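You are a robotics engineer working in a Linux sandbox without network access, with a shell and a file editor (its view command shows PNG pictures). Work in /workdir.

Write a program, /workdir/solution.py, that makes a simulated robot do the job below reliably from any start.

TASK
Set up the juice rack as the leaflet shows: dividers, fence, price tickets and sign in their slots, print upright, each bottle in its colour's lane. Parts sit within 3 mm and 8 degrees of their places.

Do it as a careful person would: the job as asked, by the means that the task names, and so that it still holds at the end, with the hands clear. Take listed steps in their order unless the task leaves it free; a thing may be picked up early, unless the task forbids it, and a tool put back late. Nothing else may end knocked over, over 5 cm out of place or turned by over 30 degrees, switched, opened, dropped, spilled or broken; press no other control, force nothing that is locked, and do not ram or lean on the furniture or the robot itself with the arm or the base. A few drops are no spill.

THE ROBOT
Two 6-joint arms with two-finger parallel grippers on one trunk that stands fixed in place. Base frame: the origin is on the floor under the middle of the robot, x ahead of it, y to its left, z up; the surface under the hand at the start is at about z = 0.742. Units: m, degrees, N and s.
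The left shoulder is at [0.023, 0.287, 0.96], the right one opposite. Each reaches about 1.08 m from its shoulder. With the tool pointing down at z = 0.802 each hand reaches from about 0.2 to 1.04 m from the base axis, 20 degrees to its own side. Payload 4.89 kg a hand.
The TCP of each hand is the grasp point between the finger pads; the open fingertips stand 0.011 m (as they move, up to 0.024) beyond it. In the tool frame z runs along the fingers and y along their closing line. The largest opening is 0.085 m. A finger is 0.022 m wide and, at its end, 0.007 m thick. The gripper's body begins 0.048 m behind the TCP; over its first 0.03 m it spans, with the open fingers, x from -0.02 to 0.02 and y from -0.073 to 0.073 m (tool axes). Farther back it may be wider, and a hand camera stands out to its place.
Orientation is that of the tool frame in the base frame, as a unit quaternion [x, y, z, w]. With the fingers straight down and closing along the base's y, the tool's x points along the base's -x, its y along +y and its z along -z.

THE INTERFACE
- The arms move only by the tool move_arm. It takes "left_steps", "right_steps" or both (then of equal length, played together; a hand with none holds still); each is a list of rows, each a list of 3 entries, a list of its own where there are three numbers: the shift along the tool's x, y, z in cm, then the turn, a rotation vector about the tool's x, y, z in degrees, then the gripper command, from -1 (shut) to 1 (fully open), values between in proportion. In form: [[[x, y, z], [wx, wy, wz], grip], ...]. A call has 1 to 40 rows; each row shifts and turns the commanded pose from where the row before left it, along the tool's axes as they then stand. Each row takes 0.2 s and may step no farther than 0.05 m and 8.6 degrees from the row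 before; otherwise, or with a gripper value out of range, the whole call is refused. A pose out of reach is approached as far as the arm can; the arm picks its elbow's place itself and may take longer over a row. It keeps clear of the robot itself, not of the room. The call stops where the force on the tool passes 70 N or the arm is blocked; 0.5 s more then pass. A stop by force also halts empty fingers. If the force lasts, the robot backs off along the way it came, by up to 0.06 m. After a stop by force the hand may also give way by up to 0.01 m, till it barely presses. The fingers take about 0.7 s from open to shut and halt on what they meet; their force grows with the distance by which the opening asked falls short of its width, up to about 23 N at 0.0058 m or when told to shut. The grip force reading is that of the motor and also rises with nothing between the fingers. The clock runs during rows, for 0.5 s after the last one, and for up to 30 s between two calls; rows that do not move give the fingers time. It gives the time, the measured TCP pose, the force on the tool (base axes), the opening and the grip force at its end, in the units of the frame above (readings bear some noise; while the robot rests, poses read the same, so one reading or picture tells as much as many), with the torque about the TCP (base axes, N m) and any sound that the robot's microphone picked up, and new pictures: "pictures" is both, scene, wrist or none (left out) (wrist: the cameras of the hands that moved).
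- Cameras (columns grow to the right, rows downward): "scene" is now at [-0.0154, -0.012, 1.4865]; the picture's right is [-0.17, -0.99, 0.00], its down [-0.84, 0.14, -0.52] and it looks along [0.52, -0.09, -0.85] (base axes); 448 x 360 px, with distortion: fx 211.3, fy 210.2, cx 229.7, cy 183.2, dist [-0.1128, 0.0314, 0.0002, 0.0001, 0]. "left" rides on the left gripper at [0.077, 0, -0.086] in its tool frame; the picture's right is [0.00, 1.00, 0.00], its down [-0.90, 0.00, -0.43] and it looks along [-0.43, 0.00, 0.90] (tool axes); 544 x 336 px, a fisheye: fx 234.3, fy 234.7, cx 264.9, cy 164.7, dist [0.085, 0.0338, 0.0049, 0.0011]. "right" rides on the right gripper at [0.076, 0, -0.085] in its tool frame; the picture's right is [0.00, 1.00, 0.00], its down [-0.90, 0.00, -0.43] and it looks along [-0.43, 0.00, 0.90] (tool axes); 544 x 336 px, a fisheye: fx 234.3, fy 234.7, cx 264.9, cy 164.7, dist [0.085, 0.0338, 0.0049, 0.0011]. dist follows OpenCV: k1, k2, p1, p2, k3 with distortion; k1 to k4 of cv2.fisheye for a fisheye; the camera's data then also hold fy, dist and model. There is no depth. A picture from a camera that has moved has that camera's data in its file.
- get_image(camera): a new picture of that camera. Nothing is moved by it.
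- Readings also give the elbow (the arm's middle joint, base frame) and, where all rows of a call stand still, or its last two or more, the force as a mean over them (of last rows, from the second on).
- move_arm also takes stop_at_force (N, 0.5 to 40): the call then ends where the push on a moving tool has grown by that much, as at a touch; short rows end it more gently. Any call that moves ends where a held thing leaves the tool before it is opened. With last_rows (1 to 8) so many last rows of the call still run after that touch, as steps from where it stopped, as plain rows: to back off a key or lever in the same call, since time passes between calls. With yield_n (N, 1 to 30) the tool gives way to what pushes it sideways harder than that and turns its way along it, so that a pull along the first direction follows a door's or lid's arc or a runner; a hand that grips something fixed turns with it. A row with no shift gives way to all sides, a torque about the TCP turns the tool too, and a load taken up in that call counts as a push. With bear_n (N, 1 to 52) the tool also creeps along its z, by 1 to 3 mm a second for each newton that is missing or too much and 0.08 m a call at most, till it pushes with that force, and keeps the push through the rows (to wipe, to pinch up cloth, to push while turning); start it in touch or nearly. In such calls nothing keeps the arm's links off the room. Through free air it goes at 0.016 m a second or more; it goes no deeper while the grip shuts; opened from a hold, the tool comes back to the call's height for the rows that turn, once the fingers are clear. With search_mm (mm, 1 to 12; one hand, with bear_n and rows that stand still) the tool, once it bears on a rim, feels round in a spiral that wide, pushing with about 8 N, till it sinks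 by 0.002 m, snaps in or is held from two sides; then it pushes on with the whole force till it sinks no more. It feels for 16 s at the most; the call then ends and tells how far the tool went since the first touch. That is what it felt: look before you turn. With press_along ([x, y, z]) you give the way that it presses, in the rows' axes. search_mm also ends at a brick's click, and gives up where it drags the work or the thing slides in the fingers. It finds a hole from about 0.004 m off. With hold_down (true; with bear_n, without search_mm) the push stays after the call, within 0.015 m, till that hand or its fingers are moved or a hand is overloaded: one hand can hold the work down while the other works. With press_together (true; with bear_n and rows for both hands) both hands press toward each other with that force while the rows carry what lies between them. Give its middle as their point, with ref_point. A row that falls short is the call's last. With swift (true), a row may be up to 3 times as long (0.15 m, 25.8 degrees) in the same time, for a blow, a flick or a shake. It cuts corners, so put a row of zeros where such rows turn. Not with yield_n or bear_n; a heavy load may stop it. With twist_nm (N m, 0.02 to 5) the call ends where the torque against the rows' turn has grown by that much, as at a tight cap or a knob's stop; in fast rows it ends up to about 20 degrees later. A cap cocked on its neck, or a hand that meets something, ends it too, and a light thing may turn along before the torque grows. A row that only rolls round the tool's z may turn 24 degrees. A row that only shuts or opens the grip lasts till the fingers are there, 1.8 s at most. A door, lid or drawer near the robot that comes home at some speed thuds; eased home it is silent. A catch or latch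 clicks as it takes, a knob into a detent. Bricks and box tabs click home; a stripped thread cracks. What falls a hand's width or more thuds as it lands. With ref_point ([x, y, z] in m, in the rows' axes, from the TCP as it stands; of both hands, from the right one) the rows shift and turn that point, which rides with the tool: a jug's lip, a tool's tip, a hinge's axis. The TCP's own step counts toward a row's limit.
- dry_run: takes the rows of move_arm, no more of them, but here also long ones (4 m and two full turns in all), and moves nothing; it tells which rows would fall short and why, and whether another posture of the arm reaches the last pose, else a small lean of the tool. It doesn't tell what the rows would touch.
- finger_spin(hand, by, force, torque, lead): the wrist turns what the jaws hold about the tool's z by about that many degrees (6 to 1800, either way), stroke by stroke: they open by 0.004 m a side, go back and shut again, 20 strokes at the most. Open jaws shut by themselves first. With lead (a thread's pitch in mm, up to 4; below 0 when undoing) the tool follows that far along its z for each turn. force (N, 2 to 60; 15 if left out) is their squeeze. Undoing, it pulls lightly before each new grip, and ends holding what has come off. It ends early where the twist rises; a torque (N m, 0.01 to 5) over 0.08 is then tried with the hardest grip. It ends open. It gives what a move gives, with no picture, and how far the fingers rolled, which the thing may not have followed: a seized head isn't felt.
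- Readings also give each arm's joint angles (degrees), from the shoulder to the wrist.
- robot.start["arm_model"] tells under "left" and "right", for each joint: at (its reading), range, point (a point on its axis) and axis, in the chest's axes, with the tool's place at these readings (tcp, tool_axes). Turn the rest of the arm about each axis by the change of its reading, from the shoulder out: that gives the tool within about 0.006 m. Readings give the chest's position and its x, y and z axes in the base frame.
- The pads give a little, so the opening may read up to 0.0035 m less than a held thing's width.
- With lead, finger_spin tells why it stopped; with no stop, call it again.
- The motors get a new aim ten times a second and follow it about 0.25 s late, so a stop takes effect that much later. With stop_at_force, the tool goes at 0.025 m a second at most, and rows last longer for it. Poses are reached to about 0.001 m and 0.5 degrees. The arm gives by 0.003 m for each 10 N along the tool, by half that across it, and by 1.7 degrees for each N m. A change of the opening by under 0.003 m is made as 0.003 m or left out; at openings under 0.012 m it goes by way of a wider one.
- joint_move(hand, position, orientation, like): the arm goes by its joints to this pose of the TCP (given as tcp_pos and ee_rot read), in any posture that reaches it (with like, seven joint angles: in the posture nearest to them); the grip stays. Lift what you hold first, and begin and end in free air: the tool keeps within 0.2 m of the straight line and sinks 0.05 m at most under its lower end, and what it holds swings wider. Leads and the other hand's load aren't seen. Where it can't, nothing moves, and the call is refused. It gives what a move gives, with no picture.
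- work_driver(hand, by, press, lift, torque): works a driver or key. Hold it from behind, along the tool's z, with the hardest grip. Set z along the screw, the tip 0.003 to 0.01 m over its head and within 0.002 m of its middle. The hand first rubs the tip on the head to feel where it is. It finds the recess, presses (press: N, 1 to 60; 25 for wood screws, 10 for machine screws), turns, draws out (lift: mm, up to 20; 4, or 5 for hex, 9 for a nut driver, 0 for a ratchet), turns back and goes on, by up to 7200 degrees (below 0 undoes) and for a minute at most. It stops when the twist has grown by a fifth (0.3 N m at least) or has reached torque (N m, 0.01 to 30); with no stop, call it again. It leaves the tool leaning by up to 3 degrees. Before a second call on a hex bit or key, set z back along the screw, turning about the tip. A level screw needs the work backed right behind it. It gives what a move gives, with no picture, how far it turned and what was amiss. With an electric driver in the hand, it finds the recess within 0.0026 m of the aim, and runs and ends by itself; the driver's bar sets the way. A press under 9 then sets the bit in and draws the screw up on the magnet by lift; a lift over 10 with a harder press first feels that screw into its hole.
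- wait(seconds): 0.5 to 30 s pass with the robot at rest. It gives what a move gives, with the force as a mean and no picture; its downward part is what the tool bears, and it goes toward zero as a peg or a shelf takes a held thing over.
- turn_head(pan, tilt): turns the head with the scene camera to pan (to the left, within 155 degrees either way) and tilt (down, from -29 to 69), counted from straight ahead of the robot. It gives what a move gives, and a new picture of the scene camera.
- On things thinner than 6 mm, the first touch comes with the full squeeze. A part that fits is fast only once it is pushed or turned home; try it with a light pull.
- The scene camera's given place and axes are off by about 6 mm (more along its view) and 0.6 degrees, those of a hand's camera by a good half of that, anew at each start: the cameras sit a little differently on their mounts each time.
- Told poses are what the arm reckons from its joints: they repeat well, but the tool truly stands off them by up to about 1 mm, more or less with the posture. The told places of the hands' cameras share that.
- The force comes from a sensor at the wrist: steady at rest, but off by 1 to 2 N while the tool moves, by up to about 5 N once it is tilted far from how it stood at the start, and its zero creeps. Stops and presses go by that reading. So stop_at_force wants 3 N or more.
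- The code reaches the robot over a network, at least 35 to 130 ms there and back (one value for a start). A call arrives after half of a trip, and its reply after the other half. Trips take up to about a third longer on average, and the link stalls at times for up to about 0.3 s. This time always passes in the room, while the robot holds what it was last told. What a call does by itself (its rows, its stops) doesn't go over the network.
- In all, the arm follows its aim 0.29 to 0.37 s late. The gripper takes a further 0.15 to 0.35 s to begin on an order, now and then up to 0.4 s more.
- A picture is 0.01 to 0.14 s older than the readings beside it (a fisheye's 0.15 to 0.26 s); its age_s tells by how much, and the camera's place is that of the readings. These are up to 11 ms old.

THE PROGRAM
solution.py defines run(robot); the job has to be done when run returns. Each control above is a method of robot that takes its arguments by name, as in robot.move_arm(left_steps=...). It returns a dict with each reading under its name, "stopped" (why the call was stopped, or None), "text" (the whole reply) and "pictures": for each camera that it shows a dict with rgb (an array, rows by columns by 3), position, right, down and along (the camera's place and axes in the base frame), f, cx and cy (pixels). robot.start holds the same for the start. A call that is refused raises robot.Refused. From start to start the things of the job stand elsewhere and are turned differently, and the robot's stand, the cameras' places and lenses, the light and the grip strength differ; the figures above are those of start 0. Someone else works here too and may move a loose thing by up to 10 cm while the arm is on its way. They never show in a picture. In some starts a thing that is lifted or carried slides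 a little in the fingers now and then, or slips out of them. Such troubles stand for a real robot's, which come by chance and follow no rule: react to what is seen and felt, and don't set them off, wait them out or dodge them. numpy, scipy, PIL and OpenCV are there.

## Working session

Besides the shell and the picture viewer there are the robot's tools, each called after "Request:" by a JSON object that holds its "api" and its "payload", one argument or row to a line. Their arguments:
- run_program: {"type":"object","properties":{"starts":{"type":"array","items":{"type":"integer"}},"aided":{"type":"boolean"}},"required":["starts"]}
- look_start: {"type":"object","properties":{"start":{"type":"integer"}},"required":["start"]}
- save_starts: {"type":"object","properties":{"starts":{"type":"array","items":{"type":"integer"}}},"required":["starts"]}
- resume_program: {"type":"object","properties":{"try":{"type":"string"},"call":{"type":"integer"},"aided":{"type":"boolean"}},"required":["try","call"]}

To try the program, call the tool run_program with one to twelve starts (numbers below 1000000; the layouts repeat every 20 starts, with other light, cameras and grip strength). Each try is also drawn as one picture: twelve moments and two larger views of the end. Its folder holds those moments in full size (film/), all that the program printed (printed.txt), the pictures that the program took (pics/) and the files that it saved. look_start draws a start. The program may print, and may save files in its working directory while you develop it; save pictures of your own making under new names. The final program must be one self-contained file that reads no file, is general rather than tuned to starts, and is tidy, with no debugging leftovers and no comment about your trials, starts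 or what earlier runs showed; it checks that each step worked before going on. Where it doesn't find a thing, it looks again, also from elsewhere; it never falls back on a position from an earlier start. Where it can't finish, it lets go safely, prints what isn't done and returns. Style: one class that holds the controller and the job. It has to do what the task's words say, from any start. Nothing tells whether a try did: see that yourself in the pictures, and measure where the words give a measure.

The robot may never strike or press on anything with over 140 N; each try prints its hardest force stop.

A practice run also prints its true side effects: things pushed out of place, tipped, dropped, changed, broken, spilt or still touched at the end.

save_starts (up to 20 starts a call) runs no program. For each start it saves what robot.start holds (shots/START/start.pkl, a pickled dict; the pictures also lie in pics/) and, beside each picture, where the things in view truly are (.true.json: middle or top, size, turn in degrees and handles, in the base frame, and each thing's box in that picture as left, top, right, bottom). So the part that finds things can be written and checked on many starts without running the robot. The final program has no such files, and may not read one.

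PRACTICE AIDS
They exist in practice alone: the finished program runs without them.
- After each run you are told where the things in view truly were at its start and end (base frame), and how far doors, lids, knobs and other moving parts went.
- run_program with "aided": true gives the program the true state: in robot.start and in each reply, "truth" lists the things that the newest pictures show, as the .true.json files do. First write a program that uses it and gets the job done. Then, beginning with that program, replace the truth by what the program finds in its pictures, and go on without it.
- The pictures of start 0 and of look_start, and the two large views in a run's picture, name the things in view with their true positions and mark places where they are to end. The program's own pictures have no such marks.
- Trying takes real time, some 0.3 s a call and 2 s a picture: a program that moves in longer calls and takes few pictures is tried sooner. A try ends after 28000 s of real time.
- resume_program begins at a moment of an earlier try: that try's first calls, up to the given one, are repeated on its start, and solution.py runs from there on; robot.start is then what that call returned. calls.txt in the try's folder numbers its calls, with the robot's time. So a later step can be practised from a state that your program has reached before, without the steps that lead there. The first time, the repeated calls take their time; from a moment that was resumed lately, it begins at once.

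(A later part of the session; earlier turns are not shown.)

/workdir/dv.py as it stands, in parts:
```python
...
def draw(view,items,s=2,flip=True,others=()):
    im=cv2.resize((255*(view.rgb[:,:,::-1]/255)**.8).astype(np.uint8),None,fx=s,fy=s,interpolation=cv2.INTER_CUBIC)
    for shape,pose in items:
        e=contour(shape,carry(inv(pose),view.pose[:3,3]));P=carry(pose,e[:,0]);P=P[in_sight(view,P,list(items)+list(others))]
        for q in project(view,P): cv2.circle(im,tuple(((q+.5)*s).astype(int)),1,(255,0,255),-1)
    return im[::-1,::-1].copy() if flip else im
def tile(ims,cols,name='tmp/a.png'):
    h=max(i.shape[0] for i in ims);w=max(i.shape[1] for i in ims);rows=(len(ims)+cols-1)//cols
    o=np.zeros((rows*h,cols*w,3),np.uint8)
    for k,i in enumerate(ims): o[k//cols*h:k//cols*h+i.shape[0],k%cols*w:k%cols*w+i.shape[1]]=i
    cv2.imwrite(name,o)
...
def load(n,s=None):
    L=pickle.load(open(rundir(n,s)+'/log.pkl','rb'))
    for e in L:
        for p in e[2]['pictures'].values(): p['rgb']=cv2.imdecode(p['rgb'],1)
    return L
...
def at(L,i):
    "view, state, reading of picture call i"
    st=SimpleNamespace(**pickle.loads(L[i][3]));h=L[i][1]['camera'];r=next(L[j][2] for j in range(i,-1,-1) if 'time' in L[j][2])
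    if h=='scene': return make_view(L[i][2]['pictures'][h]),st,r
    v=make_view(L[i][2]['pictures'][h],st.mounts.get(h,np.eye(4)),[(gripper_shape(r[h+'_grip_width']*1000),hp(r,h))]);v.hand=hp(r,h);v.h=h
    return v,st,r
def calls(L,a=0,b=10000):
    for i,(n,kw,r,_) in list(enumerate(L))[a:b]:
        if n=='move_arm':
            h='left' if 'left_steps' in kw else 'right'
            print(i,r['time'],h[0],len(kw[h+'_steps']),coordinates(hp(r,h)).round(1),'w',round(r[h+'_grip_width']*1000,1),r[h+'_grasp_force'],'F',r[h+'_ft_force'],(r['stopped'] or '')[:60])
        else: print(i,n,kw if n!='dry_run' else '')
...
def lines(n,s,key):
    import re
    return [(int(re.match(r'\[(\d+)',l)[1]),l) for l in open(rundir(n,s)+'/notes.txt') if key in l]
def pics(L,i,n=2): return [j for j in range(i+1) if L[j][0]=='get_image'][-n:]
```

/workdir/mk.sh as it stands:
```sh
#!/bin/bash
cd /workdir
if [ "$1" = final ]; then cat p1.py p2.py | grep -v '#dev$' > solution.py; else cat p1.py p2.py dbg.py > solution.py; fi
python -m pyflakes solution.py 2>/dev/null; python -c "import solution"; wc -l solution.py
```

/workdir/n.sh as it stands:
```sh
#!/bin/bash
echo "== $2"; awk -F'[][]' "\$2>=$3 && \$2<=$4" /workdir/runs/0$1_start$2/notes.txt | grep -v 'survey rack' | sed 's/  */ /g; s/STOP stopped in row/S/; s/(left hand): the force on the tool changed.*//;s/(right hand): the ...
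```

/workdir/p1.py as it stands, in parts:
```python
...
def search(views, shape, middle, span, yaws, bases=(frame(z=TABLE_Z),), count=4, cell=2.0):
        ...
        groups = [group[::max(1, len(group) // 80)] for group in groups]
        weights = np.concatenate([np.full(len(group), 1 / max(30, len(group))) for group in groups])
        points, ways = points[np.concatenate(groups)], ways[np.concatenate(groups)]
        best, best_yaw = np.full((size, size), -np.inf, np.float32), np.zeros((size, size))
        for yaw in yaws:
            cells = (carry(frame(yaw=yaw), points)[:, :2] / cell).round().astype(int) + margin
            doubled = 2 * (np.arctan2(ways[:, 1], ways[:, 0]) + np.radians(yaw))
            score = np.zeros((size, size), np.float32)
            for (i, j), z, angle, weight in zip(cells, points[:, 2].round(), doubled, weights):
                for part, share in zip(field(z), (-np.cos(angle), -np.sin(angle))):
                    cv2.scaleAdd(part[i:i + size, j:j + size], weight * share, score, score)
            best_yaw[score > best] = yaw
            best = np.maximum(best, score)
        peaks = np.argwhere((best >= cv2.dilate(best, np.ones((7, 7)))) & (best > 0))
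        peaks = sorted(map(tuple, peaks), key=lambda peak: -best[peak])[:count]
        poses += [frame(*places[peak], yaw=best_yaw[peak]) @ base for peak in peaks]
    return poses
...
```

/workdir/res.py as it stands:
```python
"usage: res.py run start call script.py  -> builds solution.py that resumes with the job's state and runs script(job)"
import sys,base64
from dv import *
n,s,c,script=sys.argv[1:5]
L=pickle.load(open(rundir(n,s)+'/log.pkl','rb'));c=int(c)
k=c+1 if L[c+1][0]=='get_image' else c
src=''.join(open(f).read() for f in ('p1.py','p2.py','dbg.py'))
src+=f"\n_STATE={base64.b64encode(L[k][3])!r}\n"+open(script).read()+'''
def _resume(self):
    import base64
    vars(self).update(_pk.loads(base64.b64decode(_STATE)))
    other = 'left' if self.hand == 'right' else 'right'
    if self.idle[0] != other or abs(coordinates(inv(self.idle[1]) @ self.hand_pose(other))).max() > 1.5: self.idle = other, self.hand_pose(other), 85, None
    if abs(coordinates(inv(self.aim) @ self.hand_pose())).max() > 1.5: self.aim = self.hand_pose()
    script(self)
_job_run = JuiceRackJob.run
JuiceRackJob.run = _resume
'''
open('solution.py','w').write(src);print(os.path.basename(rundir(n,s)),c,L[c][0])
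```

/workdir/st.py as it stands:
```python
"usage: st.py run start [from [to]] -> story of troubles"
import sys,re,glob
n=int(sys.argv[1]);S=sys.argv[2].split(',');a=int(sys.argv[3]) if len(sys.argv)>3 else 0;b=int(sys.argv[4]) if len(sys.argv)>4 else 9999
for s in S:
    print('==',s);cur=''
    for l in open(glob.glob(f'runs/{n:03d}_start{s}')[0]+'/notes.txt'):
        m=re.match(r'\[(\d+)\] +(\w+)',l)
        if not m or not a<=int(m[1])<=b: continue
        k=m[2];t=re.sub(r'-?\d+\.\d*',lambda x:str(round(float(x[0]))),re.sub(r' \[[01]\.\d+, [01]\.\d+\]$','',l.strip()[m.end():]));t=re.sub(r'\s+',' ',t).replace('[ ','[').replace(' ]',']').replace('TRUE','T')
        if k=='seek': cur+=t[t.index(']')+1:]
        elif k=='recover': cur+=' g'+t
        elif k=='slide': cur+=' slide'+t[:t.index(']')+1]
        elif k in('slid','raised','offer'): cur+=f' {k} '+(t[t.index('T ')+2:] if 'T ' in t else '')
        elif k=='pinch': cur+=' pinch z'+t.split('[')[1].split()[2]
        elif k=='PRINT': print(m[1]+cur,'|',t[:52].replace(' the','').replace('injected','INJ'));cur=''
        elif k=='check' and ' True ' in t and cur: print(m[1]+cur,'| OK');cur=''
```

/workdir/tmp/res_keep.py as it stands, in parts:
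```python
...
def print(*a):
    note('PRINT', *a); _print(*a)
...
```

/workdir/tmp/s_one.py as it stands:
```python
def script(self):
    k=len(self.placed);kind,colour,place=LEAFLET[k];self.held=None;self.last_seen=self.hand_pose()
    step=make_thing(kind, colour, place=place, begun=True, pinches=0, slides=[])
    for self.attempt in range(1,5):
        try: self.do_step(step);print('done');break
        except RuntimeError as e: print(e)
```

```bash
cd /workdir && ./n.sh 31 15 0 60 | grep -v -E 'track|^\[[0-9]+\] (green|pink|yellow) \[' ; sed -i 's/zip(cells, points\[:, 2\].round(), doubled/zip(cells, (points[:, 2] \/ 2).round() * 2, doubled/' p1.py; python res.py 30 19 99 tmp/s_one.py
```

```text
== 15
[4] check [-6.2 2.97 -0. 0. 0. 0. ] 0.26 0.15 False None TRUE [53.2 0.5 -0.5] 0 [0.758, 0.873]
[12] seek [412. -50.9 758. ] <209> [ 426.92 -117.62 759.42 6.32 -3.83 50.34] TRUE [-0.3 0.7 0.7] 51 [0.742, 0.852]
[20] seek [ 476.25 -230.42 758. ] <273> [ 426.96 -117. 760.28 5.75 -3.33 50.64] TRUE [-0.3 -0.1 0.6] 51 [0.742, 0.852]
[22] green bottle seen [ 0.45 0.22 -0. 0. 0. -0. ] 0.72 0.6 green
[24] width 28.7
[30] down True [ 0.21 -0.09 -0.69 -0.24 0. 0.02] [-0.1, 0.2, 0.3]
[35] check [1.96 1.77 0.01 0. 0. 0. ] 0.89 0.86 False green TRUE [ 0.8 2. -0.5] 0 [0.758, 0.873]
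[35] PRINT it is not seen sitting in its place
[41] check [2.26 1.77 0.01 0. 0. 0. ] 0.81 0.76 False green TRUE [ 1.3 2. -0.5] 0 [0.758, 0.873]
[43] green bottle seen [-0.23 0.29 0.01 0. 0. 0. ] 0.73 0.62 green
[45] width 28.7
[51] down True [ 0.3 -0.56 -0.07 -0.06 -0. -0.09] [0.1, 0.3, 0.0]
[56] check [-0.34 -0.69 0.01 0. 0. 0. ] 0.85 0.77 True green TRUE [-1.2 -0.6 -0.5] 0 [0.758, 0.873]
[56] PRINT done
030_start19 99 move_arm
```

Request:
{"api": "resume_program", "payload": {
  "try": "030_start19",
  "call": 99,
  "aided": true
}}

```text
start 19: the program ran to its end; ended at 1093 s after 172 calls; force stops 0; side effects: juice rack is still touched; picture: runs/032_start19/film.png
truly, at the start (base frame, m): grey juice rack middle [0.55, -0.086, 0.804], turned 155.0 degrees; red sign middle [0.519, 0.165, 0.781], turned 0.0 degrees; clear fence middle [0.519, 0.12, 0.779], turned 0.0 degrees; white divider middle [0.557, 0.075, 0.775], turned 0.0 degrees; white divider middle [0.444, 0.075, 0.775], turned 0.0 degrees; pink price ticket middle [0.354, 0.075, 0.767], turned 0.0 degrees; yellow price ticket middle [0.374, 0.165, 0.767], turned 0.0 degrees; green price ticket middle [0.374, 0.12, 0.767], turned 0.0 degrees; pink juice bottle middle [0.532, -0.247, 0.803], turned -107.0 degrees; pink juice bottle middle [0.406, -0.313, 0.803], turned -98.0 degrees; yellow juice bottle middle [0.469, -0.313, 0.803], turned -90.0 degrees; yellow juice bottle middle [0.406, -0.247, 0.803], turned -64.0 degrees; green juice bottle middle [0.532, -0.313, 0.803], turned -73.0 degrees; green juice bottle middle [0.469, -0.247, 0.803], turned -81.0 degrees; grey parts holder middle [0.469, 0.12, 0.75], turned -90.0 degrees; orange t-shirt middle [0.681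, -0.48, 0.762], its own corners (two of the hem, then the upper outer ends) [[0.63, -0.503, 0.743], [0.685, -0.474, 0.742], [0.713, -0.542, 0.741], [0.637, -0.365, 0.741]], the middle of its top edge [0.726, -0.445, 0.742], 22% lying open
truly, at the end (base frame, m): grey juice rack middle [0.551, -0.085, 0.804], turned 155.0 degrees; red sign middle [0.519, 0.165, 0.781], turned 0.0 degrees; clear fence middle [0.572, -0.041, 0.78], turned -25.0 degrees; white divider middle [0.519, -0.081, 0.776], turned 65.0 degrees; white divider middle [0.574, -0.106, 0.776], turned 65.0 degrees; pink price ticket middle [0.354, 0.076, 0.767], turned 0.0 degrees; yellow price ticket middle [0.374, 0.166, 0.767], turned 0.0 degrees; green price ticket middle [0.374, 0.121, 0.767], turned 0.0 degrees; pink juice bottle middle [0.535, -0.253, 0.803], turned -115.0 degrees; pink juice bottle middle [0.406, -0.313, 0.803], turned -98.0 degrees; yellow juice bottle middle [0.469, -0.313, 0.803], turned -90.0 degrees; yellow juice bottle middle [0.406, -0.247, 0.803], turned -64.0 degrees; green juice bottle middle [0.532, -0.314, 0.803], turned -73.0 degrees; green juice bottle middle [0.531, -0.189, 0.765], turned -110.0 degrees; bottle tray middle [0.469, -0.281, 0.756], turned -90.0 degrees; folded orange t-shirt middle [0.399, -0.475, 0.771], turned -89.0 degrees
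the hand met something on its way
the hand met something on its way
the hand met something on its way
the hand met something on its way
real 1512
```

```bash
cd /workdir && cp p1.py tmp/p1_v33.py && cp p2.py tmp/p2_v33.py && ./mk.sh && (echo "SEED=7;CHANCE=dict(divider=.3,fence=.35,ticket=.3,sign=.6,bottle=0);MODES=(.5,.3,.2)"; cat inj.py) >> solution.py
```

```text
1295 solution.py
```

Request:
{"api": "run_program", "payload": {
  "starts": [1,2,5,6,9,11,13,16],
  "aided": true
}}

```text
start 1: the program ran to its end; ended at 1742 s after 535 calls; force stops 0; side effects: none; picture: runs/033_start1/film.png
truly, at the start (base frame, m): grey juice rack middle [0.385, -0.03, 0.804], turned -22.0 degrees; red sign middle [0.469, 0.215, 0.781], turned 0.0 degrees; clear fence middle [0.469, 0.17, 0.779], turned 0.0 degrees; white divider middle [0.507, 0.125, 0.775], turned 0.0 degrees; white divider middle [0.394, 0.125, 0.775], turned 0.0 degrees; pink price ticket middle [0.304, 0.125, 0.767], turned 0.0 degrees; yellow price ticket middle [0.324, 0.215, 0.767], turned 0.0 degrees; green price ticket middle [0.324, 0.17, 0.767], turned 0.0 degrees; pink juice bottle middle [0.51, -0.19, 0.803], turned -107.0 degrees; pink juice bottle middle [0.383, -0.255, 0.803], turned -98.0 degrees; yellow juice bottle middle [0.446, -0.256, 0.803], turned -90.0 degrees; yellow juice bottle middle [0.384, -0.189, 0.803], turned -64.0 degrees; green juice bottle middle [0.509, -0.256, 0.803], turned -73.0 degrees; green juice bottle middle [0.447, -0.19, 0.803], turned -81.0 degrees; orange t-shirt middle [0.631, -0.43, 0.762], its own corners (two of the hem, then the upper outer ends) [[0.58, -0.453, 0.743], [0.635, -0.424, 0.742], [0.663, -0.492, 0.741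], [0.587, -0.315, 0.741]], the middle of its top edge [0.676, -0.395, 0.742], 22% lying open; price stand leaflet middle [0.79, 0.415, 0.873], turned -90.0 degrees
truly, at the end (base frame, m): grey juice rack middle [0.385, -0.03, 0.804], turned -22.0 degrees; red sign middle [0.412, 0.036, 0.888], turned -22.0 degrees; clear fence middle [0.367, -0.076, 0.78], turned -22.0 degrees; white divider middle [0.416, -0.033, 0.776], turned 68.0 degrees; white divider middle [0.36, -0.011, 0.776], turned -112.0 degrees; pink price ticket middle [0.304, -0.072, 0.768], turned -22.0 degrees; yellow price ticket middle [0.36, -0.094, 0.768], turned -22.0 degrees; green price ticket middle [0.415, -0.117, 0.768], turned -22.0 degrees; pink juice bottle middle [0.323, -0.023, 0.815], turned -108.0 degrees; pink juice bottle middle [0.343, 0.027, 0.815], turned -98.0 degrees; yellow juice bottle middle [0.399, 0.005, 0.815], turned -90.0 degrees; yellow juice bottle middle [0.379, -0.046, 0.815], turned -65.0 degrees; green juice bottle middle [0.454, -0.017, 0.815], turned -73.0 degrees; green juice bottle middle [0.435, -0.068, 0.815], turned -81.0 degrees; silver stem middle [0.55, 0.438, 0.796], turned 90.0 degrees; yellow collar middle [0.497, 0.437, 0.762], turned 90.0 degrees
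real 3462

start 2: the program ran to its end; ended at 2724 s after 832 calls; force stops 0; side effects: none; picture: runs/033_start2/film.png
truly, at the start (base frame, m): grey juice rack middle [0.539, -0.025, 0.804], turned 100.0 degrees; red sign middle [0.469, 0.215, 0.781], turned 0.0 degrees; clear fence middle [0.469, 0.17, 0.779], turned 0.0 degrees; white divider middle [0.507, 0.125, 0.775], turned 0.0 degrees; white divider middle [0.394, 0.125, 0.775], turned 0.0 degrees; pink price ticket middle [0.304, 0.125, 0.767], turned 0.0 degrees; yellow price ticket middle [0.324, 0.215, 0.767], turned 0.0 degrees; green price ticket middle [0.324, 0.17, 0.767], turned 0.0 degrees; pink juice bottle middle [0.476, -0.184, 0.803], turned -107.0 degrees; pink juice bottle middle [0.35, -0.251, 0.803], turned -98.0 degrees; yellow juice bottle middle [0.413, -0.251, 0.803], turned -90.0 degrees; yellow juice bottle middle [0.35, -0.185, 0.803], turned -64.0 degrees; green juice bottle middle [0.476, -0.25, 0.803], turned -73.0 degrees; green juice bottle middle [0.413, -0.185, 0.803], turned -81.0 degrees; orange t-shirt middle [0.631, -0.43, 0.762], its own corners (two of the hem, then the upper outer ends) [[0.58, -0.453, 0.743], [0.635, -0.424, 0.742], [0.663, -0.492, 0.741], [0.587, -0.315, 0.741]], the middle of its top edge [0.676, -0.395, 0.742], 22% lying open; rack leaflet middle [0.775, -0.038, 0.873], turned -90.0 degrees
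truly, at the end (base frame, m): grey juice rack middle [0.538, -0.025, 0.804], turned 101.0 degrees; red sign middle [0.467, -0.039, 0.888], turned -79.0 degrees; clear fence middle [0.586, -0.017, 0.78], turned -79.0 degrees; white divider middle [0.523, 0.002, 0.776], turned 11.0 degrees; white divider middle [0.534, -0.056, 0.776], turned 11.0 degrees; pink price ticket middle [0.617, -0.071, 0.768], turned 101.0 degrees; yellow price ticket middle [0.605, -0.012, 0.768], turned 101.0 degrees; green price ticket middle [0.593, 0.046, 0.768], turned -79.0 degrees; pink juice bottle middle [0.565, -0.081, 0.815], turned -107.0 degrees; pink juice bottle middle [0.512, -0.091, 0.815], turned -97.0 degrees; yellow juice bottle middle [0.554, -0.022, 0.815], turned -89.0 degrees; yellow juice bottle middle [0.5, -0.032, 0.815], turned -63.0 degrees; green juice bottle middle [0.491, 0.027, 0.815], turned -72.0 degrees; green juice bottle middle [0.543, 0.037, 0.815], turned -83.0 degrees; silver stem middle [0.55, 0.438, 0.796], turned 90.0 degrees; folded orange t-shirt middle [0.349, -0.425, 0.771], turned -89.0 degrees
real 5158

start 5: the program ran to its end; ended at 713 s after 289 calls; force stops 0; side effects: none; picture: runs/033_start5/film.png
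truly, at the start (base frame, m): grey juice rack middle [0.44, -0.032, 0.804], turned -14.0 degrees; red sign middle [0.569, 0.202, 0.781], turned -2.0 degrees; clear fence middle [0.567, 0.157, 0.779], turned -2.0 degrees; white divider middle [0.604, 0.111, 0.775], turned -2.0 degrees; white divider middle [0.491, 0.114, 0.775], turned -2.0 degrees; pink price ticket middle [0.401, 0.117, 0.767], turned -2.0 degrees; yellow price ticket middle [0.424, 0.207, 0.767], turned -2.0 degrees; green price ticket middle [0.422, 0.162, 0.767], turned -2.0 degrees; pink juice bottle middle [0.573, -0.18, 0.803], turned -104.0 degrees; pink juice bottle middle [0.451, -0.252, 0.803], turned -95.0 degrees; yellow juice bottle middle [0.513, -0.249, 0.803], turned -87.0 degrees; yellow juice bottle middle [0.447, -0.187, 0.803], turned -61.0 degrees; green juice bottle middle [0.576, -0.246, 0.803], turned -70.0 degrees; green juice bottle middle [0.51, -0.183, 0.803], turned -78.0 degrees; bottle tray middle [0.512, -0.216, 0.756], turned -87.0 degrees; folded orange t-shirt middle [0.399, -0.425, 0.771], turned -89.0 degrees
truly, at the end (base frame, m): grey juice rack middle [0.44, -0.032, 0.804], turned -14.0 degrees; red sign middle [0.458, 0.038, 0.888], turned -14.0 degrees; clear fence middle [0.429, -0.079, 0.78], turned -14.0 degrees; white divider middle [0.472, -0.03, 0.776], turned 76.0 degrees; white divider middle [0.413, -0.016, 0.776], turned 76.0 degrees; pink price ticket middle [0.366, -0.083, 0.768], turned -14.0 degrees; yellow price ticket middle [0.424, -0.097, 0.768], turned -14.0 degrees; green price ticket middle [0.483, -0.111, 0.768], turned -14.0 degrees; pink juice bottle middle [0.379, -0.033, 0.815], turned -104.0 degrees; pink juice bottle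 middle [0.391, 0.02, 0.815], turned -95.0 degrees; yellow juice bottle middle [0.449, 0.005, 0.815], turned -88.0 degrees; yellow juice bottle middle [0.437, -0.048, 0.815], turned -61.0 degrees; green juice bottle middle [0.495, -0.063, 0.815], turned -70.0 degrees; green juice bottle middle [0.508, -0.008, 0.815], turned -79.0 degrees; silver stem middle [0.6, 0.438, 0.796], turned 90.0 degrees; folded orange t-shirt middle [0.399, -0.425, 0.771], turned -89.0 degrees
real 1384

start 6: the program ran to its end; ended at 1509 s after 466 calls; force stops 0; side effects: none; picture: runs/033_start6/film.png
truly, at the start (base frame, m): grey juice rack middle [0.489, -0.109, 0.804], turned -2.0 degrees; red sign middle [0.626, 0.152, 0.781], turned -3.0 degrees; clear fence middle [0.624, 0.107, 0.779], turned -3.0 degrees; white divider middle [0.659, 0.06, 0.775], turned -3.0 degrees; white divider middle [0.546, 0.066, 0.775], turned -3.0 degrees; pink price ticket middle [0.457, 0.071, 0.767], turned -3.0 degrees; yellow price ticket middle [0.481, 0.16, 0.767], turned -3.0 degrees; green price ticket middle [0.479, 0.115, 0.767], turned -3.0 degrees; pink juice bottle middle [0.589, -0.239, 0.803], turned -107.0 degrees; pink juice bottle middle [0.463, -0.306, 0.803], turned -98.0 degrees; yellow juice bottle middle [0.526, -0.306, 0.803], turned -90.0 degrees; yellow juice bottle middle [0.463, -0.24, 0.803], turned -64.0 degrees; green juice bottle middle [0.589, -0.305, 0.803], turned -73.0 degrees; green juice bottle middle [0.526, -0.24, 0.803], turned -81.0 degrees; grey parts holder middle [0.574, 0.11, 0.75], turned -93.0 degrees; silver foot middle [0.614, 0.245, 0.761], turned 90.0 degrees
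truly, at the end (base frame, m): grey juice rack middle [0.489, -0.109, 0.804], turned -2.0 degrees; red sign middle [0.627, 0.152, 0.781], turned -3.0 degrees; clear fence middle [0.488, -0.158, 0.78], turned -2.0 degrees; white divider middle [0.52, -0.101, 0.776], turned 88.0 degrees; white divider middle [0.46, -0.099, 0.776], turned 88.0 degrees; yellow price ticket middle [0.487, -0.178, 0.768], turned -2.0 degrees; green price ticket middle [0.547, -0.18, 0.768], turned -2.0 degrees; pink juice bottle middle [0.431, -0.07, 0.815], turned -107.0 degrees; pink juice bottle middle [0.429, -0.124, 0.815], turned -98.0 degrees; yellow juice bottle middle [0.488, -0.126, 0.815], turned -88.0 degrees; yellow juice bottle middle [0.49, -0.072, 0.815], turned -63.0 degrees; green juice bottle middle [0.55, -0.073, 0.815], turned -69.0 degrees; green juice bottle middle [0.549, -0.127, 0.815], turned -81.0 degrees; silver stem middle [0.65, 0.388, 0.796], turned 90.0 degrees; yellow collar middle [0.597, 0.387, 0.762], turned 90.0 degrees; red ticket holder middle [0.622, 0.332, 0.766], turned -180.0 degrees
Giving up: 12 attempts at the pink ticket failed. Not done: pink ticke
real 2968

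start 9: the program ran to its end; ended at 808 s after 325 calls; force stops 0; side effects: none; picture: runs/033_start9/film.png
truly, at the start (base frame, m): grey juice rack middle [0.45, -0.117, 0.804], turned -87.0 degrees; red sign middle [0.469, 0.115, 0.781], turned 0.0 degrees; clear fence middle [0.469, 0.07, 0.779], turned 0.0 degrees; white divider middle [0.507, 0.025, 0.775], turned 0.0 degrees; white divider middle [0.394, 0.025, 0.775], turned 0.0 degrees; pink price ticket middle [0.304, 0.025, 0.767], turned 0.0 degrees; yellow price ticket middle [0.324, 0.115, 0.767], turned 0.0 degrees; green price ticket middle [0.324, 0.07, 0.767], turned 0.0 degrees; pink juice bottle middle [0.485, -0.286, 0.803], turned -111.0 degrees; pink juice bottle middle [0.355, -0.343, 0.803], turned -102.0 degrees; yellow juice bottle middle [0.418, -0.348, 0.803], turned -94.0 degrees; yellow juice bottle middle [0.359, -0.277, 0.803], turned -68.0 degrees; green juice bottle middle [0.481, -0.352, 0.803], turned -77.0 degrees; green juice bottle middle [0.422, -0.282, 0.803], turned -85.0 degrees; grey parts holder middle [0.419, 0.07, 0.75], turned -90.0 degrees; silver foot middle [0.514, 0.195, 0.761], turned 90.0 degrees
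truly, at the end (base frame, m): grey juice rack middle [0.45, -0.117, 0.804], turned -87.0 degrees; red sign middle [0.522, -0.113, 0.888], turned -87.0 degrees; clear fence middle [0.401, -0.12, 0.78], turned -87.0 degrees; white divider middle [0.461, -0.146, 0.776], turned 3.0 degrees; white divider middle [0.458, -0.086, 0.776], turned 3.0 degrees; pink price ticket middle [0.378, -0.061, 0.768], turned -87.0 degrees; yellow price ticket middle [0.381, -0.121, 0.768], turned -87.0 degrees; green price ticket middle [0.385, -0.181, 0.768], turned -87.0 degrees; pink juice bottle middle [0.431, -0.058, 0.815], turned -111.0 degrees; pink juice bottle middle [0.484, -0.056, 0.815], turned -102.0 degrees; yellow juice bottle middle [0.434, -0.117, 0.815], turned -94.0 degrees; yellow juice bottle middle [0.488, -0.114, 0.815], turned -68.0 degrees; green juice bottle middle [0.437, -0.178, 0.815], turned -77.0 degrees; green juice bottle middle [0.492, -0.175, 0.815], turned -85.0 degrees; silver stem middle [0.55, 0.338, 0.796], turned 90.0 degrees; yellow collar middle [0.497, 0.337, 0.762], turned 90.0 degrees
real 1632

start 11: the program ran to its end; ended at 2892 s after 993 calls; force stops 0; side effects: none; picture: runs/033_start11/film.png
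truly, at the start (base frame, m): grey juice rack middle [0.51, -0.001, 0.804], turned -174.0 degrees; red sign middle [0.469, 0.215, 0.781], turned 0.0 degrees; clear fence middle [0.469, 0.17, 0.779], turned 0.0 degrees; white divider middle [0.507, 0.125, 0.775], turned 0.0 degrees; white divider middle [0.394, 0.125, 0.775], turned 0.0 degrees; pink price ticket middle [0.304, 0.125, 0.767], turned 0.0 degrees; yellow price ticket middle [0.324, 0.215, 0.767], turned 0.0 degrees; green price ticket middle [0.324, 0.17, 0.767], turned 0.0 degrees; pink juice bottle middle [0.514, -0.173, 0.803], turned -102.0 degrees; pink juice bottle middle [0.394, -0.25, 0.803], turned -93.0 degrees; yellow juice bottle middle [0.457, -0.244, 0.803], turned -85.0 degrees; yellow juice bottle middle [0.389, -0.184, 0.803], turned -59.0 degrees; green juice bottle middle [0.52, -0.239, 0.803], turned -68.0 degrees; green juice bottle middle [0.451, -0.179, 0.803], turned -76.0 degrees; rack leaflet middle [0.8, -0.038, 0.873], turned -91.0 degrees; silver foot middle [0.514, 0.295, 0.761], turned 90.0 degrees
truly, at the end (base frame, m): grey juice rack middle [0.511, -0.001, 0.804], turned -174.0 degrees; red sign middle [0.469, 0.215, 0.781], turned 0.0 degrees; clear fence middle [0.508, 0.048, 0.794], turned 7.0 degrees; white divider middle [0.542, -0.007, 0.776], turned -83.0 degrees; white divider middle [0.491, 0.055, 0.759], turned 91.0 degrees; pink price ticket middle [0.304, 0.125, 0.767], turned 0.0 degrees; yellow price ticket middle [0.324, 0.215, 0.767], turned 0.0 degrees; green price ticket middle [0.324, 0.17, 0.767], turned 0.0 degrees; pink juice bottle middle [0.514, -0.173, 0.803], turned -102.0 degrees; pink juice bottle middle [0.394, -0.25, 0.803],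 turned -93.0 degrees; yellow juice bottle middle [0.457, -0.244, 0.803], turned -85.0 degrees; yellow juice bottle middle [0.389, -0.184, 0.803], turned -59.0 degrees; green juice bottle middle [0.52, -0.239, 0.803], turned -68.0 degrees; green juice bottle middle [0.451, -0.179, 0.803], turned -76.0 degrees; silver stem middle [0.55, 0.438, 0.796], turned 90.0 degrees; yellow collar middle [0.497, 0.437, 0.762], turned 90.0 degrees
Giving up: 12 attempts at the fence failed. Not done: fence, green bot
real 5622

start 13: the program ran to its end; ended at 2802 s after 828 calls; force stops 0; side effects: none; picture: runs/033_start13/film.png
truly, at the start (base frame, m): grey juice rack middle [0.464, -0.053, 0.804], turned -172.0 degrees; red sign middle [0.46, 0.199, 0.781], turned 2.0 degrees; clear fence middle [0.462, 0.154, 0.779], turned 2.0 degrees; white divider middle [0.502, 0.11, 0.775], turned 2.0 degrees; white divider middle [0.389, 0.106, 0.775], turned 2.0 degrees; pink price ticket middle [0.299, 0.102, 0.767], turned 2.0 degrees; yellow price ticket middle [0.316, 0.193, 0.767], turned 2.0 degrees; green price ticket middle [0.317, 0.148, 0.767], turned 2.0 degrees; pink juice bottle middle [0.482, -0.197, 0.803], turned -107.0 degrees; pink juice bottle middle [0.356, -0.263, 0.803], turned -98.0 degrees; yellow juice bottle middle [0.419, -0.263, 0.803], turned -90.0 degrees; yellow juice bottle middle [0.356, -0.197, 0.803], turned -64.0 degrees; green juice bottle middle [0.482, -0.263, 0.803], turned -73.0 degrees; green juice bottle middle [0.419, -0.197, 0.803], turned -81.0 degrees; grey parts holder middle [0.412, 0.152, 0.75], turned -88.0 degrees; silver foot middle [0.514, 0.295, 0.761], turned 90.0 degrees
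truly, at the end (base frame, m): grey juice rack middle [0.464, -0.053, 0.804], turned -172.0 degrees; red sign middle [0.473, -0.124, 0.888], turned -173.0 degrees; clear fence middle [0.458, -0.004, 0.78], turned 8.0 degrees; white divider middle [0.435, -0.066, 0.776], turned -82.0 degrees; white divider middle [0.495, -0.058, 0.776], turned -83.0 degrees; pink price ticket middle [0.515, 0.023, 0.768], turned 8.0 degrees; yellow price ticket middle [0.455, 0.015, 0.768], turned 8.0 degrees; green price ticket middle [0.395, 0.008, 0.768], turned 8.0 degrees; pink juice bottle middle [0.528, -0.083, 0.815], turned -107.0 degrees; pink juice bottle middle [0.522, -0.029, 0.815], turned -98.0 degrees; yellow juice bottle middle [0.468, -0.09, 0.815], turned -90.0 degrees; yellow juice bottle middle [0.462, -0.037, 0.815], turned -64.0 degrees; green juice bottle middle [0.409, -0.098, 0.815], turned -73.0 degrees; green juice bottle middle [0.402, -0.045, 0.815], turned -81.0 degrees; silver stem middle [0.55, 0.438, 0.796], turned 90.0 degrees; yellow collar middle [0.497, 0.437, 0.762], turned 90.0 degrees
real 5303

start 16: the program ran to its end; ended at 420 s after 132 calls; force stops 0; side effects: none; picture: runs/033_start16/film.png
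truly, at the start (base frame, m): grey juice rack middle [0.508, -0.081, 0.804], turned 26.0 degrees; red sign middle [0.519, 0.165, 0.781], turned 0.0 degrees; clear fence middle [0.519, 0.12, 0.779], turned 0.0 degrees; white divider middle [0.557, 0.075, 0.775], turned 0.0 degrees; white divider middle [0.444, 0.075, 0.775], turned 0.0 degrees; pink price ticket middle [0.354, 0.075, 0.767], turned 0.0 degrees; yellow price ticket middle [0.374, 0.165, 0.767], turned 0.0 degrees; green price ticket middle [0.374, 0.12, 0.767], turned 0.0 degrees; pink juice bottle middle [0.532, -0.247, 0.803], turned -107.0 degrees; pink juice bottle middle [0.406, -0.313, 0.803], turned -98.0 degrees; yellow juice bottle middle [0.469, -0.313, 0.803], turned -90.0 degrees; yellow juice bottle middle [0.406, -0.247, 0.803], turned -64.0 degrees; green juice bottle middle [0.532, -0.313, 0.803], turned -73.0 degrees; green juice bottle middle [0.469, -0.247, 0.803], turned -81.0 degrees; folded orange t-shirt middle [0.399, -0.475, 0.771], turned -89.0 degrees; bottle tray middle [0.469, -0.28, 0.756], turned -90.0 degrees
truly, at the end (base frame, m): grey juice rack middle [0.6, -0.06, 0.804], turned 27.0 degrees; red sign middle [0.519, 0.154, 0.781], turned -1.0 degrees; clear fence middle [0.519, 0.121, 0.785], turned -1.0 degrees; white divider middle [0.554, 0.117, 0.785], turned -1.0 degrees; white divider middle [0.443, 0.066, 0.775], turned -1.0 degrees; pink price ticket middle [0.353, 0.067, 0.767], turned -1.0 degrees; yellow price ticket middle [0.375, 0.157, 0.767], turned -1.0 degrees; green price ticket middle [0.374, 0.112, 0.767], turned -1.0 degrees; pink juice bottle middle [0.532, -0.247, 0.803], turned -107.0 degrees; pink juice bottle middle [0.406, -0.313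, 0.803], turned -98.0 degrees; yellow juice bottle middle [0.469, -0.313, 0.803], turned -90.0 degrees; yellow juice bottle middle [0.406, -0.247, 0.803], turned -64.0 degrees; green juice bottle middle [0.532, -0.313, 0.803], turned -73.0 degrees; green juice bottle middle [0.469, -0.247, 0.803], turned -81.0 degrees; silver stem middle [0.6, 0.388, 0.796], turned 90.0 degrees; yellow collar middle [0.547, 0.387, 0.762], turned 90.0 degrees
Giving up: 12 attempts at the divider failed. Not done: divider, divid
real 1022
```

```bash
cd /workdir && ./mk.sh && python st.py 33 16,11,6 | cut -c1-175 | uniq -f1 ; ./n.sh 33 16 0 45 | grep -v -E '^\[[0-9]+\] (green|pink|yellow|ticket|sign) \[' | head -40
```

```text
1295 solution.py
== 16
11 |  survey: views of rack disagree
43 |  divider: [INJ lift]
73 <276> [556 107 759 180 0 17] T [1 0 0] 17 |  divider: hand met something on its way
78 |  divider: hand met something on its way
127 |  Giving up: 12 attempts at divider failed. Not d
== 11
34 |  divider: divider left fingers
74 <277> [478 12 754 96 -8 0] T [-1 0 0] 8 | OK
81 |  divider: [INJ transit]
165 <150> <185> [477 213 758 -180 0 2] T [3 147 -15] 90 <155> <121> <154> <139> <177> <154> <143> |  divider: no divider is in sight
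220 <196> [479 -17 747 96 0 2] T [3 -2 0] 1 <158> <150> | OK
261 |  fence: slot's end was not felt
307 |  fence: it is not seen sitting in its place
376 <270> [506 48 761 7 2 0] T [0 0 0] 2 |  fence: it is not seen sitting in its place
445 <279> [507 48 761 7 2 0] T [1 0 0] 2 |  fence: it is not seen sitting in its place
513 <274> [506 48 761 7 2 0] T [1 0 0] 2 | OK
513 |  fence: it is not seen sitting in its place
583 <273> [507 48 761 -174 0 0] T [0 1 0] 0 |  fence: it is not seen sitting in its place
651 <294> [507 48 761 -174 0 0] T [0 0 0] 0 |  fence: it is not seen sitting in its place
720 <293> [507 48 761 -173 0 0] T [0 1 0] 0 |  fence: it is not seen sitting in its place
788 <294> [507 49 761 -173 0 0] T [0 0 0] 0 |  fence: it is not seen sitting in its place
856 <288> [506 48 761 -173 0 0] T [0 1 0] 0 |  fence: it is not seen sitting in its place
924 <283> [507 49 761 -173 0 0] T [-1 0 0] 0 |  fence: it is not seen sitting in its place
992 <272> [507 49 761 -174 0 0] T [-1 1 0] 0 |  fence: it is not seen sitting in its place
992 |  Giving up: 12 attempts at fence failed. Not don
== 6
35 |  divider: [INJ lift]
72 <249> [660 59 756 177 0 55] T [2 0 0] 56 g 0 1 raised [1 1 0] 6 |  divider: divider had to be stood up first
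279 |  pink ticket: [INJ transit]
365 <134> <154> <119> <124> <117> <0> <128> <173> <0> |  pink ticket: no pink ticket is in sight
375 |  pink ticket: rack is not in sight
415 |  pink ticket: rack is not where it was
425 |  pink ticket: rack is not in sight
465 |  Giving up: 12 attempts at pink ticket failed. N
== 16
[11] calib right [0.9, 0.1, 0.22, 0.27] [-1.16 -3.21 4.18 4.27 -2.25 -2.8 ] [ 529.87 -102.93 742.05 22.03 0. 0. ] 0.07
[11] PRINT survey: the views of the rack disagree
[21] calib right [0.73, 0.74, 0.84, 0.88] [ 2.44 3.05 0.03 0.04 0.46 -0.07] [600.02 -59.54 741.89 26.79 0. 0. ] 0.54
[30] calib left [0.81, 0.79, 0.71, 0.83] [ 4.84 0.29 1.24 0.16 0.4 -0.02] [601.1 -59.46 742.1 26.71 0. 0. ] 0.7
[36] holder [469.78 120.65 741.98 -0.09 0. 0. ] 0.81
[36] divider [-0.02 -0.78 0. 0.02 0. -0.77] 0.78 0.71 None
[36] divider [-0.1 -0.64 0. 0.01 0. -0.64] 0.92 0.82 None
[36] fence [-0.1 -0.94 0.05 -0.02 -0. -0.9 ] 0.89 0.84 None
[36] divider grip 5.5 [ -2.3 -0.73 60.03 -0.14 -10. 0.79] 6.87
[38] track holder [ 0.42 0.35 -0.47 0.03] 0.79 0.82
[38] divider seen [ 0. -0.06 0. -0.31 0. -0.02] 0.97 0.56 None
[40] width 2.6
[43] TEXT heard: thud
[43] INJECT divider lift
[43] PRINT divider: [injected lift]
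```

```bash
cd /workdir && ./n.sh 33 16 72 85 | grep -v -E '^\[[0-9]+\] (green|pink|yellow|ticket|sign) \[' | head -14; ./n.sh 33 11 166 230 | grep -E 'check|seek|seen|down|divider \['; grep 'survey rack' runs/033_start6/notes.txt | sed -n '9,20p' | sed 's/  */ /g'; python - <<'E'
from dv import *
L=load(33,16);calls(L,75,83)
ims=[]
j=pics(L,75,1)[0];ims.append(draw(at(L,j)[0],[],1.2))
L=load(33,6)
for j in pics(L,375,2): ims.append(draw(at(L,j)[0],[],1.2))
T=[(i,t['centre'],t['tilt']) for i in (280,300,370) for t in L[i][2].get('truth',[]) if 'pink price' in t['name']];print(T)
L=load(33,11);j=lines(33,11,'check');print([(i,l[-70:]) for i,l in j[:6]])
i=[i for i,l in j if 'True' in l][1]
for k in pics(L,i,2): ims.append(draw(at(L,k)[0],[],1.2))
tile(ims,3)
E
```

```text
== 16
[72] track rack [ 0.13 0.48 -0.08 0.04] 0.63 0.75
[73] PRINT divider: the hand met something on its way
[77] track rack [ 0.23 -0.17 -0.27 0.11] 0.66 0.79
[78] PRINT divider: the hand met something on its way
[82] track rack [ 0.37 -0.06 -0.28 0.18] 0.58 0.75
[83] PRINT divider: the hand met something on its way
[173] divider [ 0.14 0.06 -0.03 0.02 0. -5.11] 0.33 0.09 None
[173] divider [ 0.36 0.04 -0.03 0.11 0.01 -5.69] 0.31 0.03 None
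[177] check [-0.25 1.01 0.04 0.01 -0. 1.24] 0.34 0.0 True None TRUE [ 1.5 -59.9 0. ] 1 [0.747, 0.805]
[185] seek [539.9 -2.6 758. ] <196> [478.88 -17.38 747.04 96.49 -0.26 1.58] TRUE [ 3.3 -1.7 0. ] 1 [0.747, 0.805]
[193] seek [418.16 170.6 758. ] <158>
[201] seek [509.53 -0.67 758. ] <150>
[203] divider seen [ 0.07 -0.05 -0. -0.03 0. 0.13] 0.84 0.09 None
[213] down True [10.74 -2.53] [1.0, -1.1, 1.2] TRUE [1.4 0.5 0. ] 0 [0.747, 0.805] 0
[220] check [ 0.11 -0.81 0.01 0.04 0. -0.89] 0.97 0.98 True None TRUE [1.2 0.9 0. ] 0 [0.747, 0.805]
[222] fence seen [ 0.07 -0.43 -0. 0.15 0. -0.54] 0.68 0.01 None
[283] survey rack [ 490.26 -109.11 741.26 -1.55 0. 0. ] 0.66 0.83
[367] survey rack [517.71 118.69 733.45 176.65 0. 0. ] 0.36 0.55
[369] survey rack [ 425.83 -155.94 736.54 -0.18 0. 0. ] 0.33 0.36
[371] survey rack [617.95 -26.99 739.84 -93.26 0. 0. ] 0.17 0.33
[373] survey rack [614.17 202.53 741.62 86.74 0. 0. ] 0.24 0.32
[377] survey rack [ 484.42 -161.64 744.46 178.57 0. 0. ] 0.32 0.36
[379] survey rack [ 426.14 -155.62 737.73 0.08 0. 0. ] 0.26 0.34
[381] survey rack [615.55 13.01 741.25 -93.4 0. 0. ] 0.14 0.37
[383] survey rack [615.65 202.46 743.25 -94.84 0. 0. ] 0.23 0.33
[387] survey rack [621.08 10.24 739.19 -91.48 0. 0. ] 0.17 0.3
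[389] survey rack [ 426. -156.15 736.91 -0.26 0. 0. ] 0.35 0.37
[391] survey rack [616.28 -26.86 738.48 86.16 0. 0. ] 0.15 0.37
75 get_image {'camera': 'left'}
76 258.8 l 16 [625.  -39.4 957.3 -63.2   6.5   0. ] w 5.6 35.8 F [0.2, -0.2, -0.4] 
77 get_image {'camera': 'left'}
78 261.0 l 27 [625.3 -40.5 932.7 -63.2   6.5   0. ] w 5.6 35.3 F [0.4, -0.2, 0.7] stopped in row 7 (left hand): the force on the tool changed 
79 264.4 l 13 [ 522.7   79.7 1037.    -0.1   15.2   -0.3] w 5.6 35.8 F [1.1, -1.7, 0.3] 
80 get_image {'camera': 'left'}
81 271.8 l 12 [625.2 -40.7 957.2 -63.    6.7   0. ] w 5.6 35.5 F [-0.5, -0.4, 0.2] 
82 get_image {'camera': 'left'}
[(280, [0.427, -0.046, 0.779], 0), (300, [0.427, -0.046, 0.779], 0), (370, [0.427, -0.046, 0.779], 0)]
[(47, '-0.45] 0.64 0.09 False None TRUE [-19.6   0.6   7. ] 8 [0.747, 0.819]\n'), (74, '  0.    0.66] 0.95 0.84 True None TRUE [1.2 0.3 0. ] 0 [0.747, 0.805]\n'), (93, ' -3.53] 0.29 0.0 False None TRUE [  1.4 -59.8   0. ] 1 [0.747, 0.805]\n'), (177, '   1.24] 0.34 0.0 True None TRUE [  1.5 -59.9   0. ] 1 [0.747, 0.805]\n'), (220, '  0.   -0.89] 0.97 0.98 True None TRUE [1.2 0.9 0. ] 0 [0.747, 0.805]\n'), (307, '.6   0.23] 0.49 0.09 False None TRUE [-3.   0.2 14. ] 2 [0.757, 0.83]\n')]
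```

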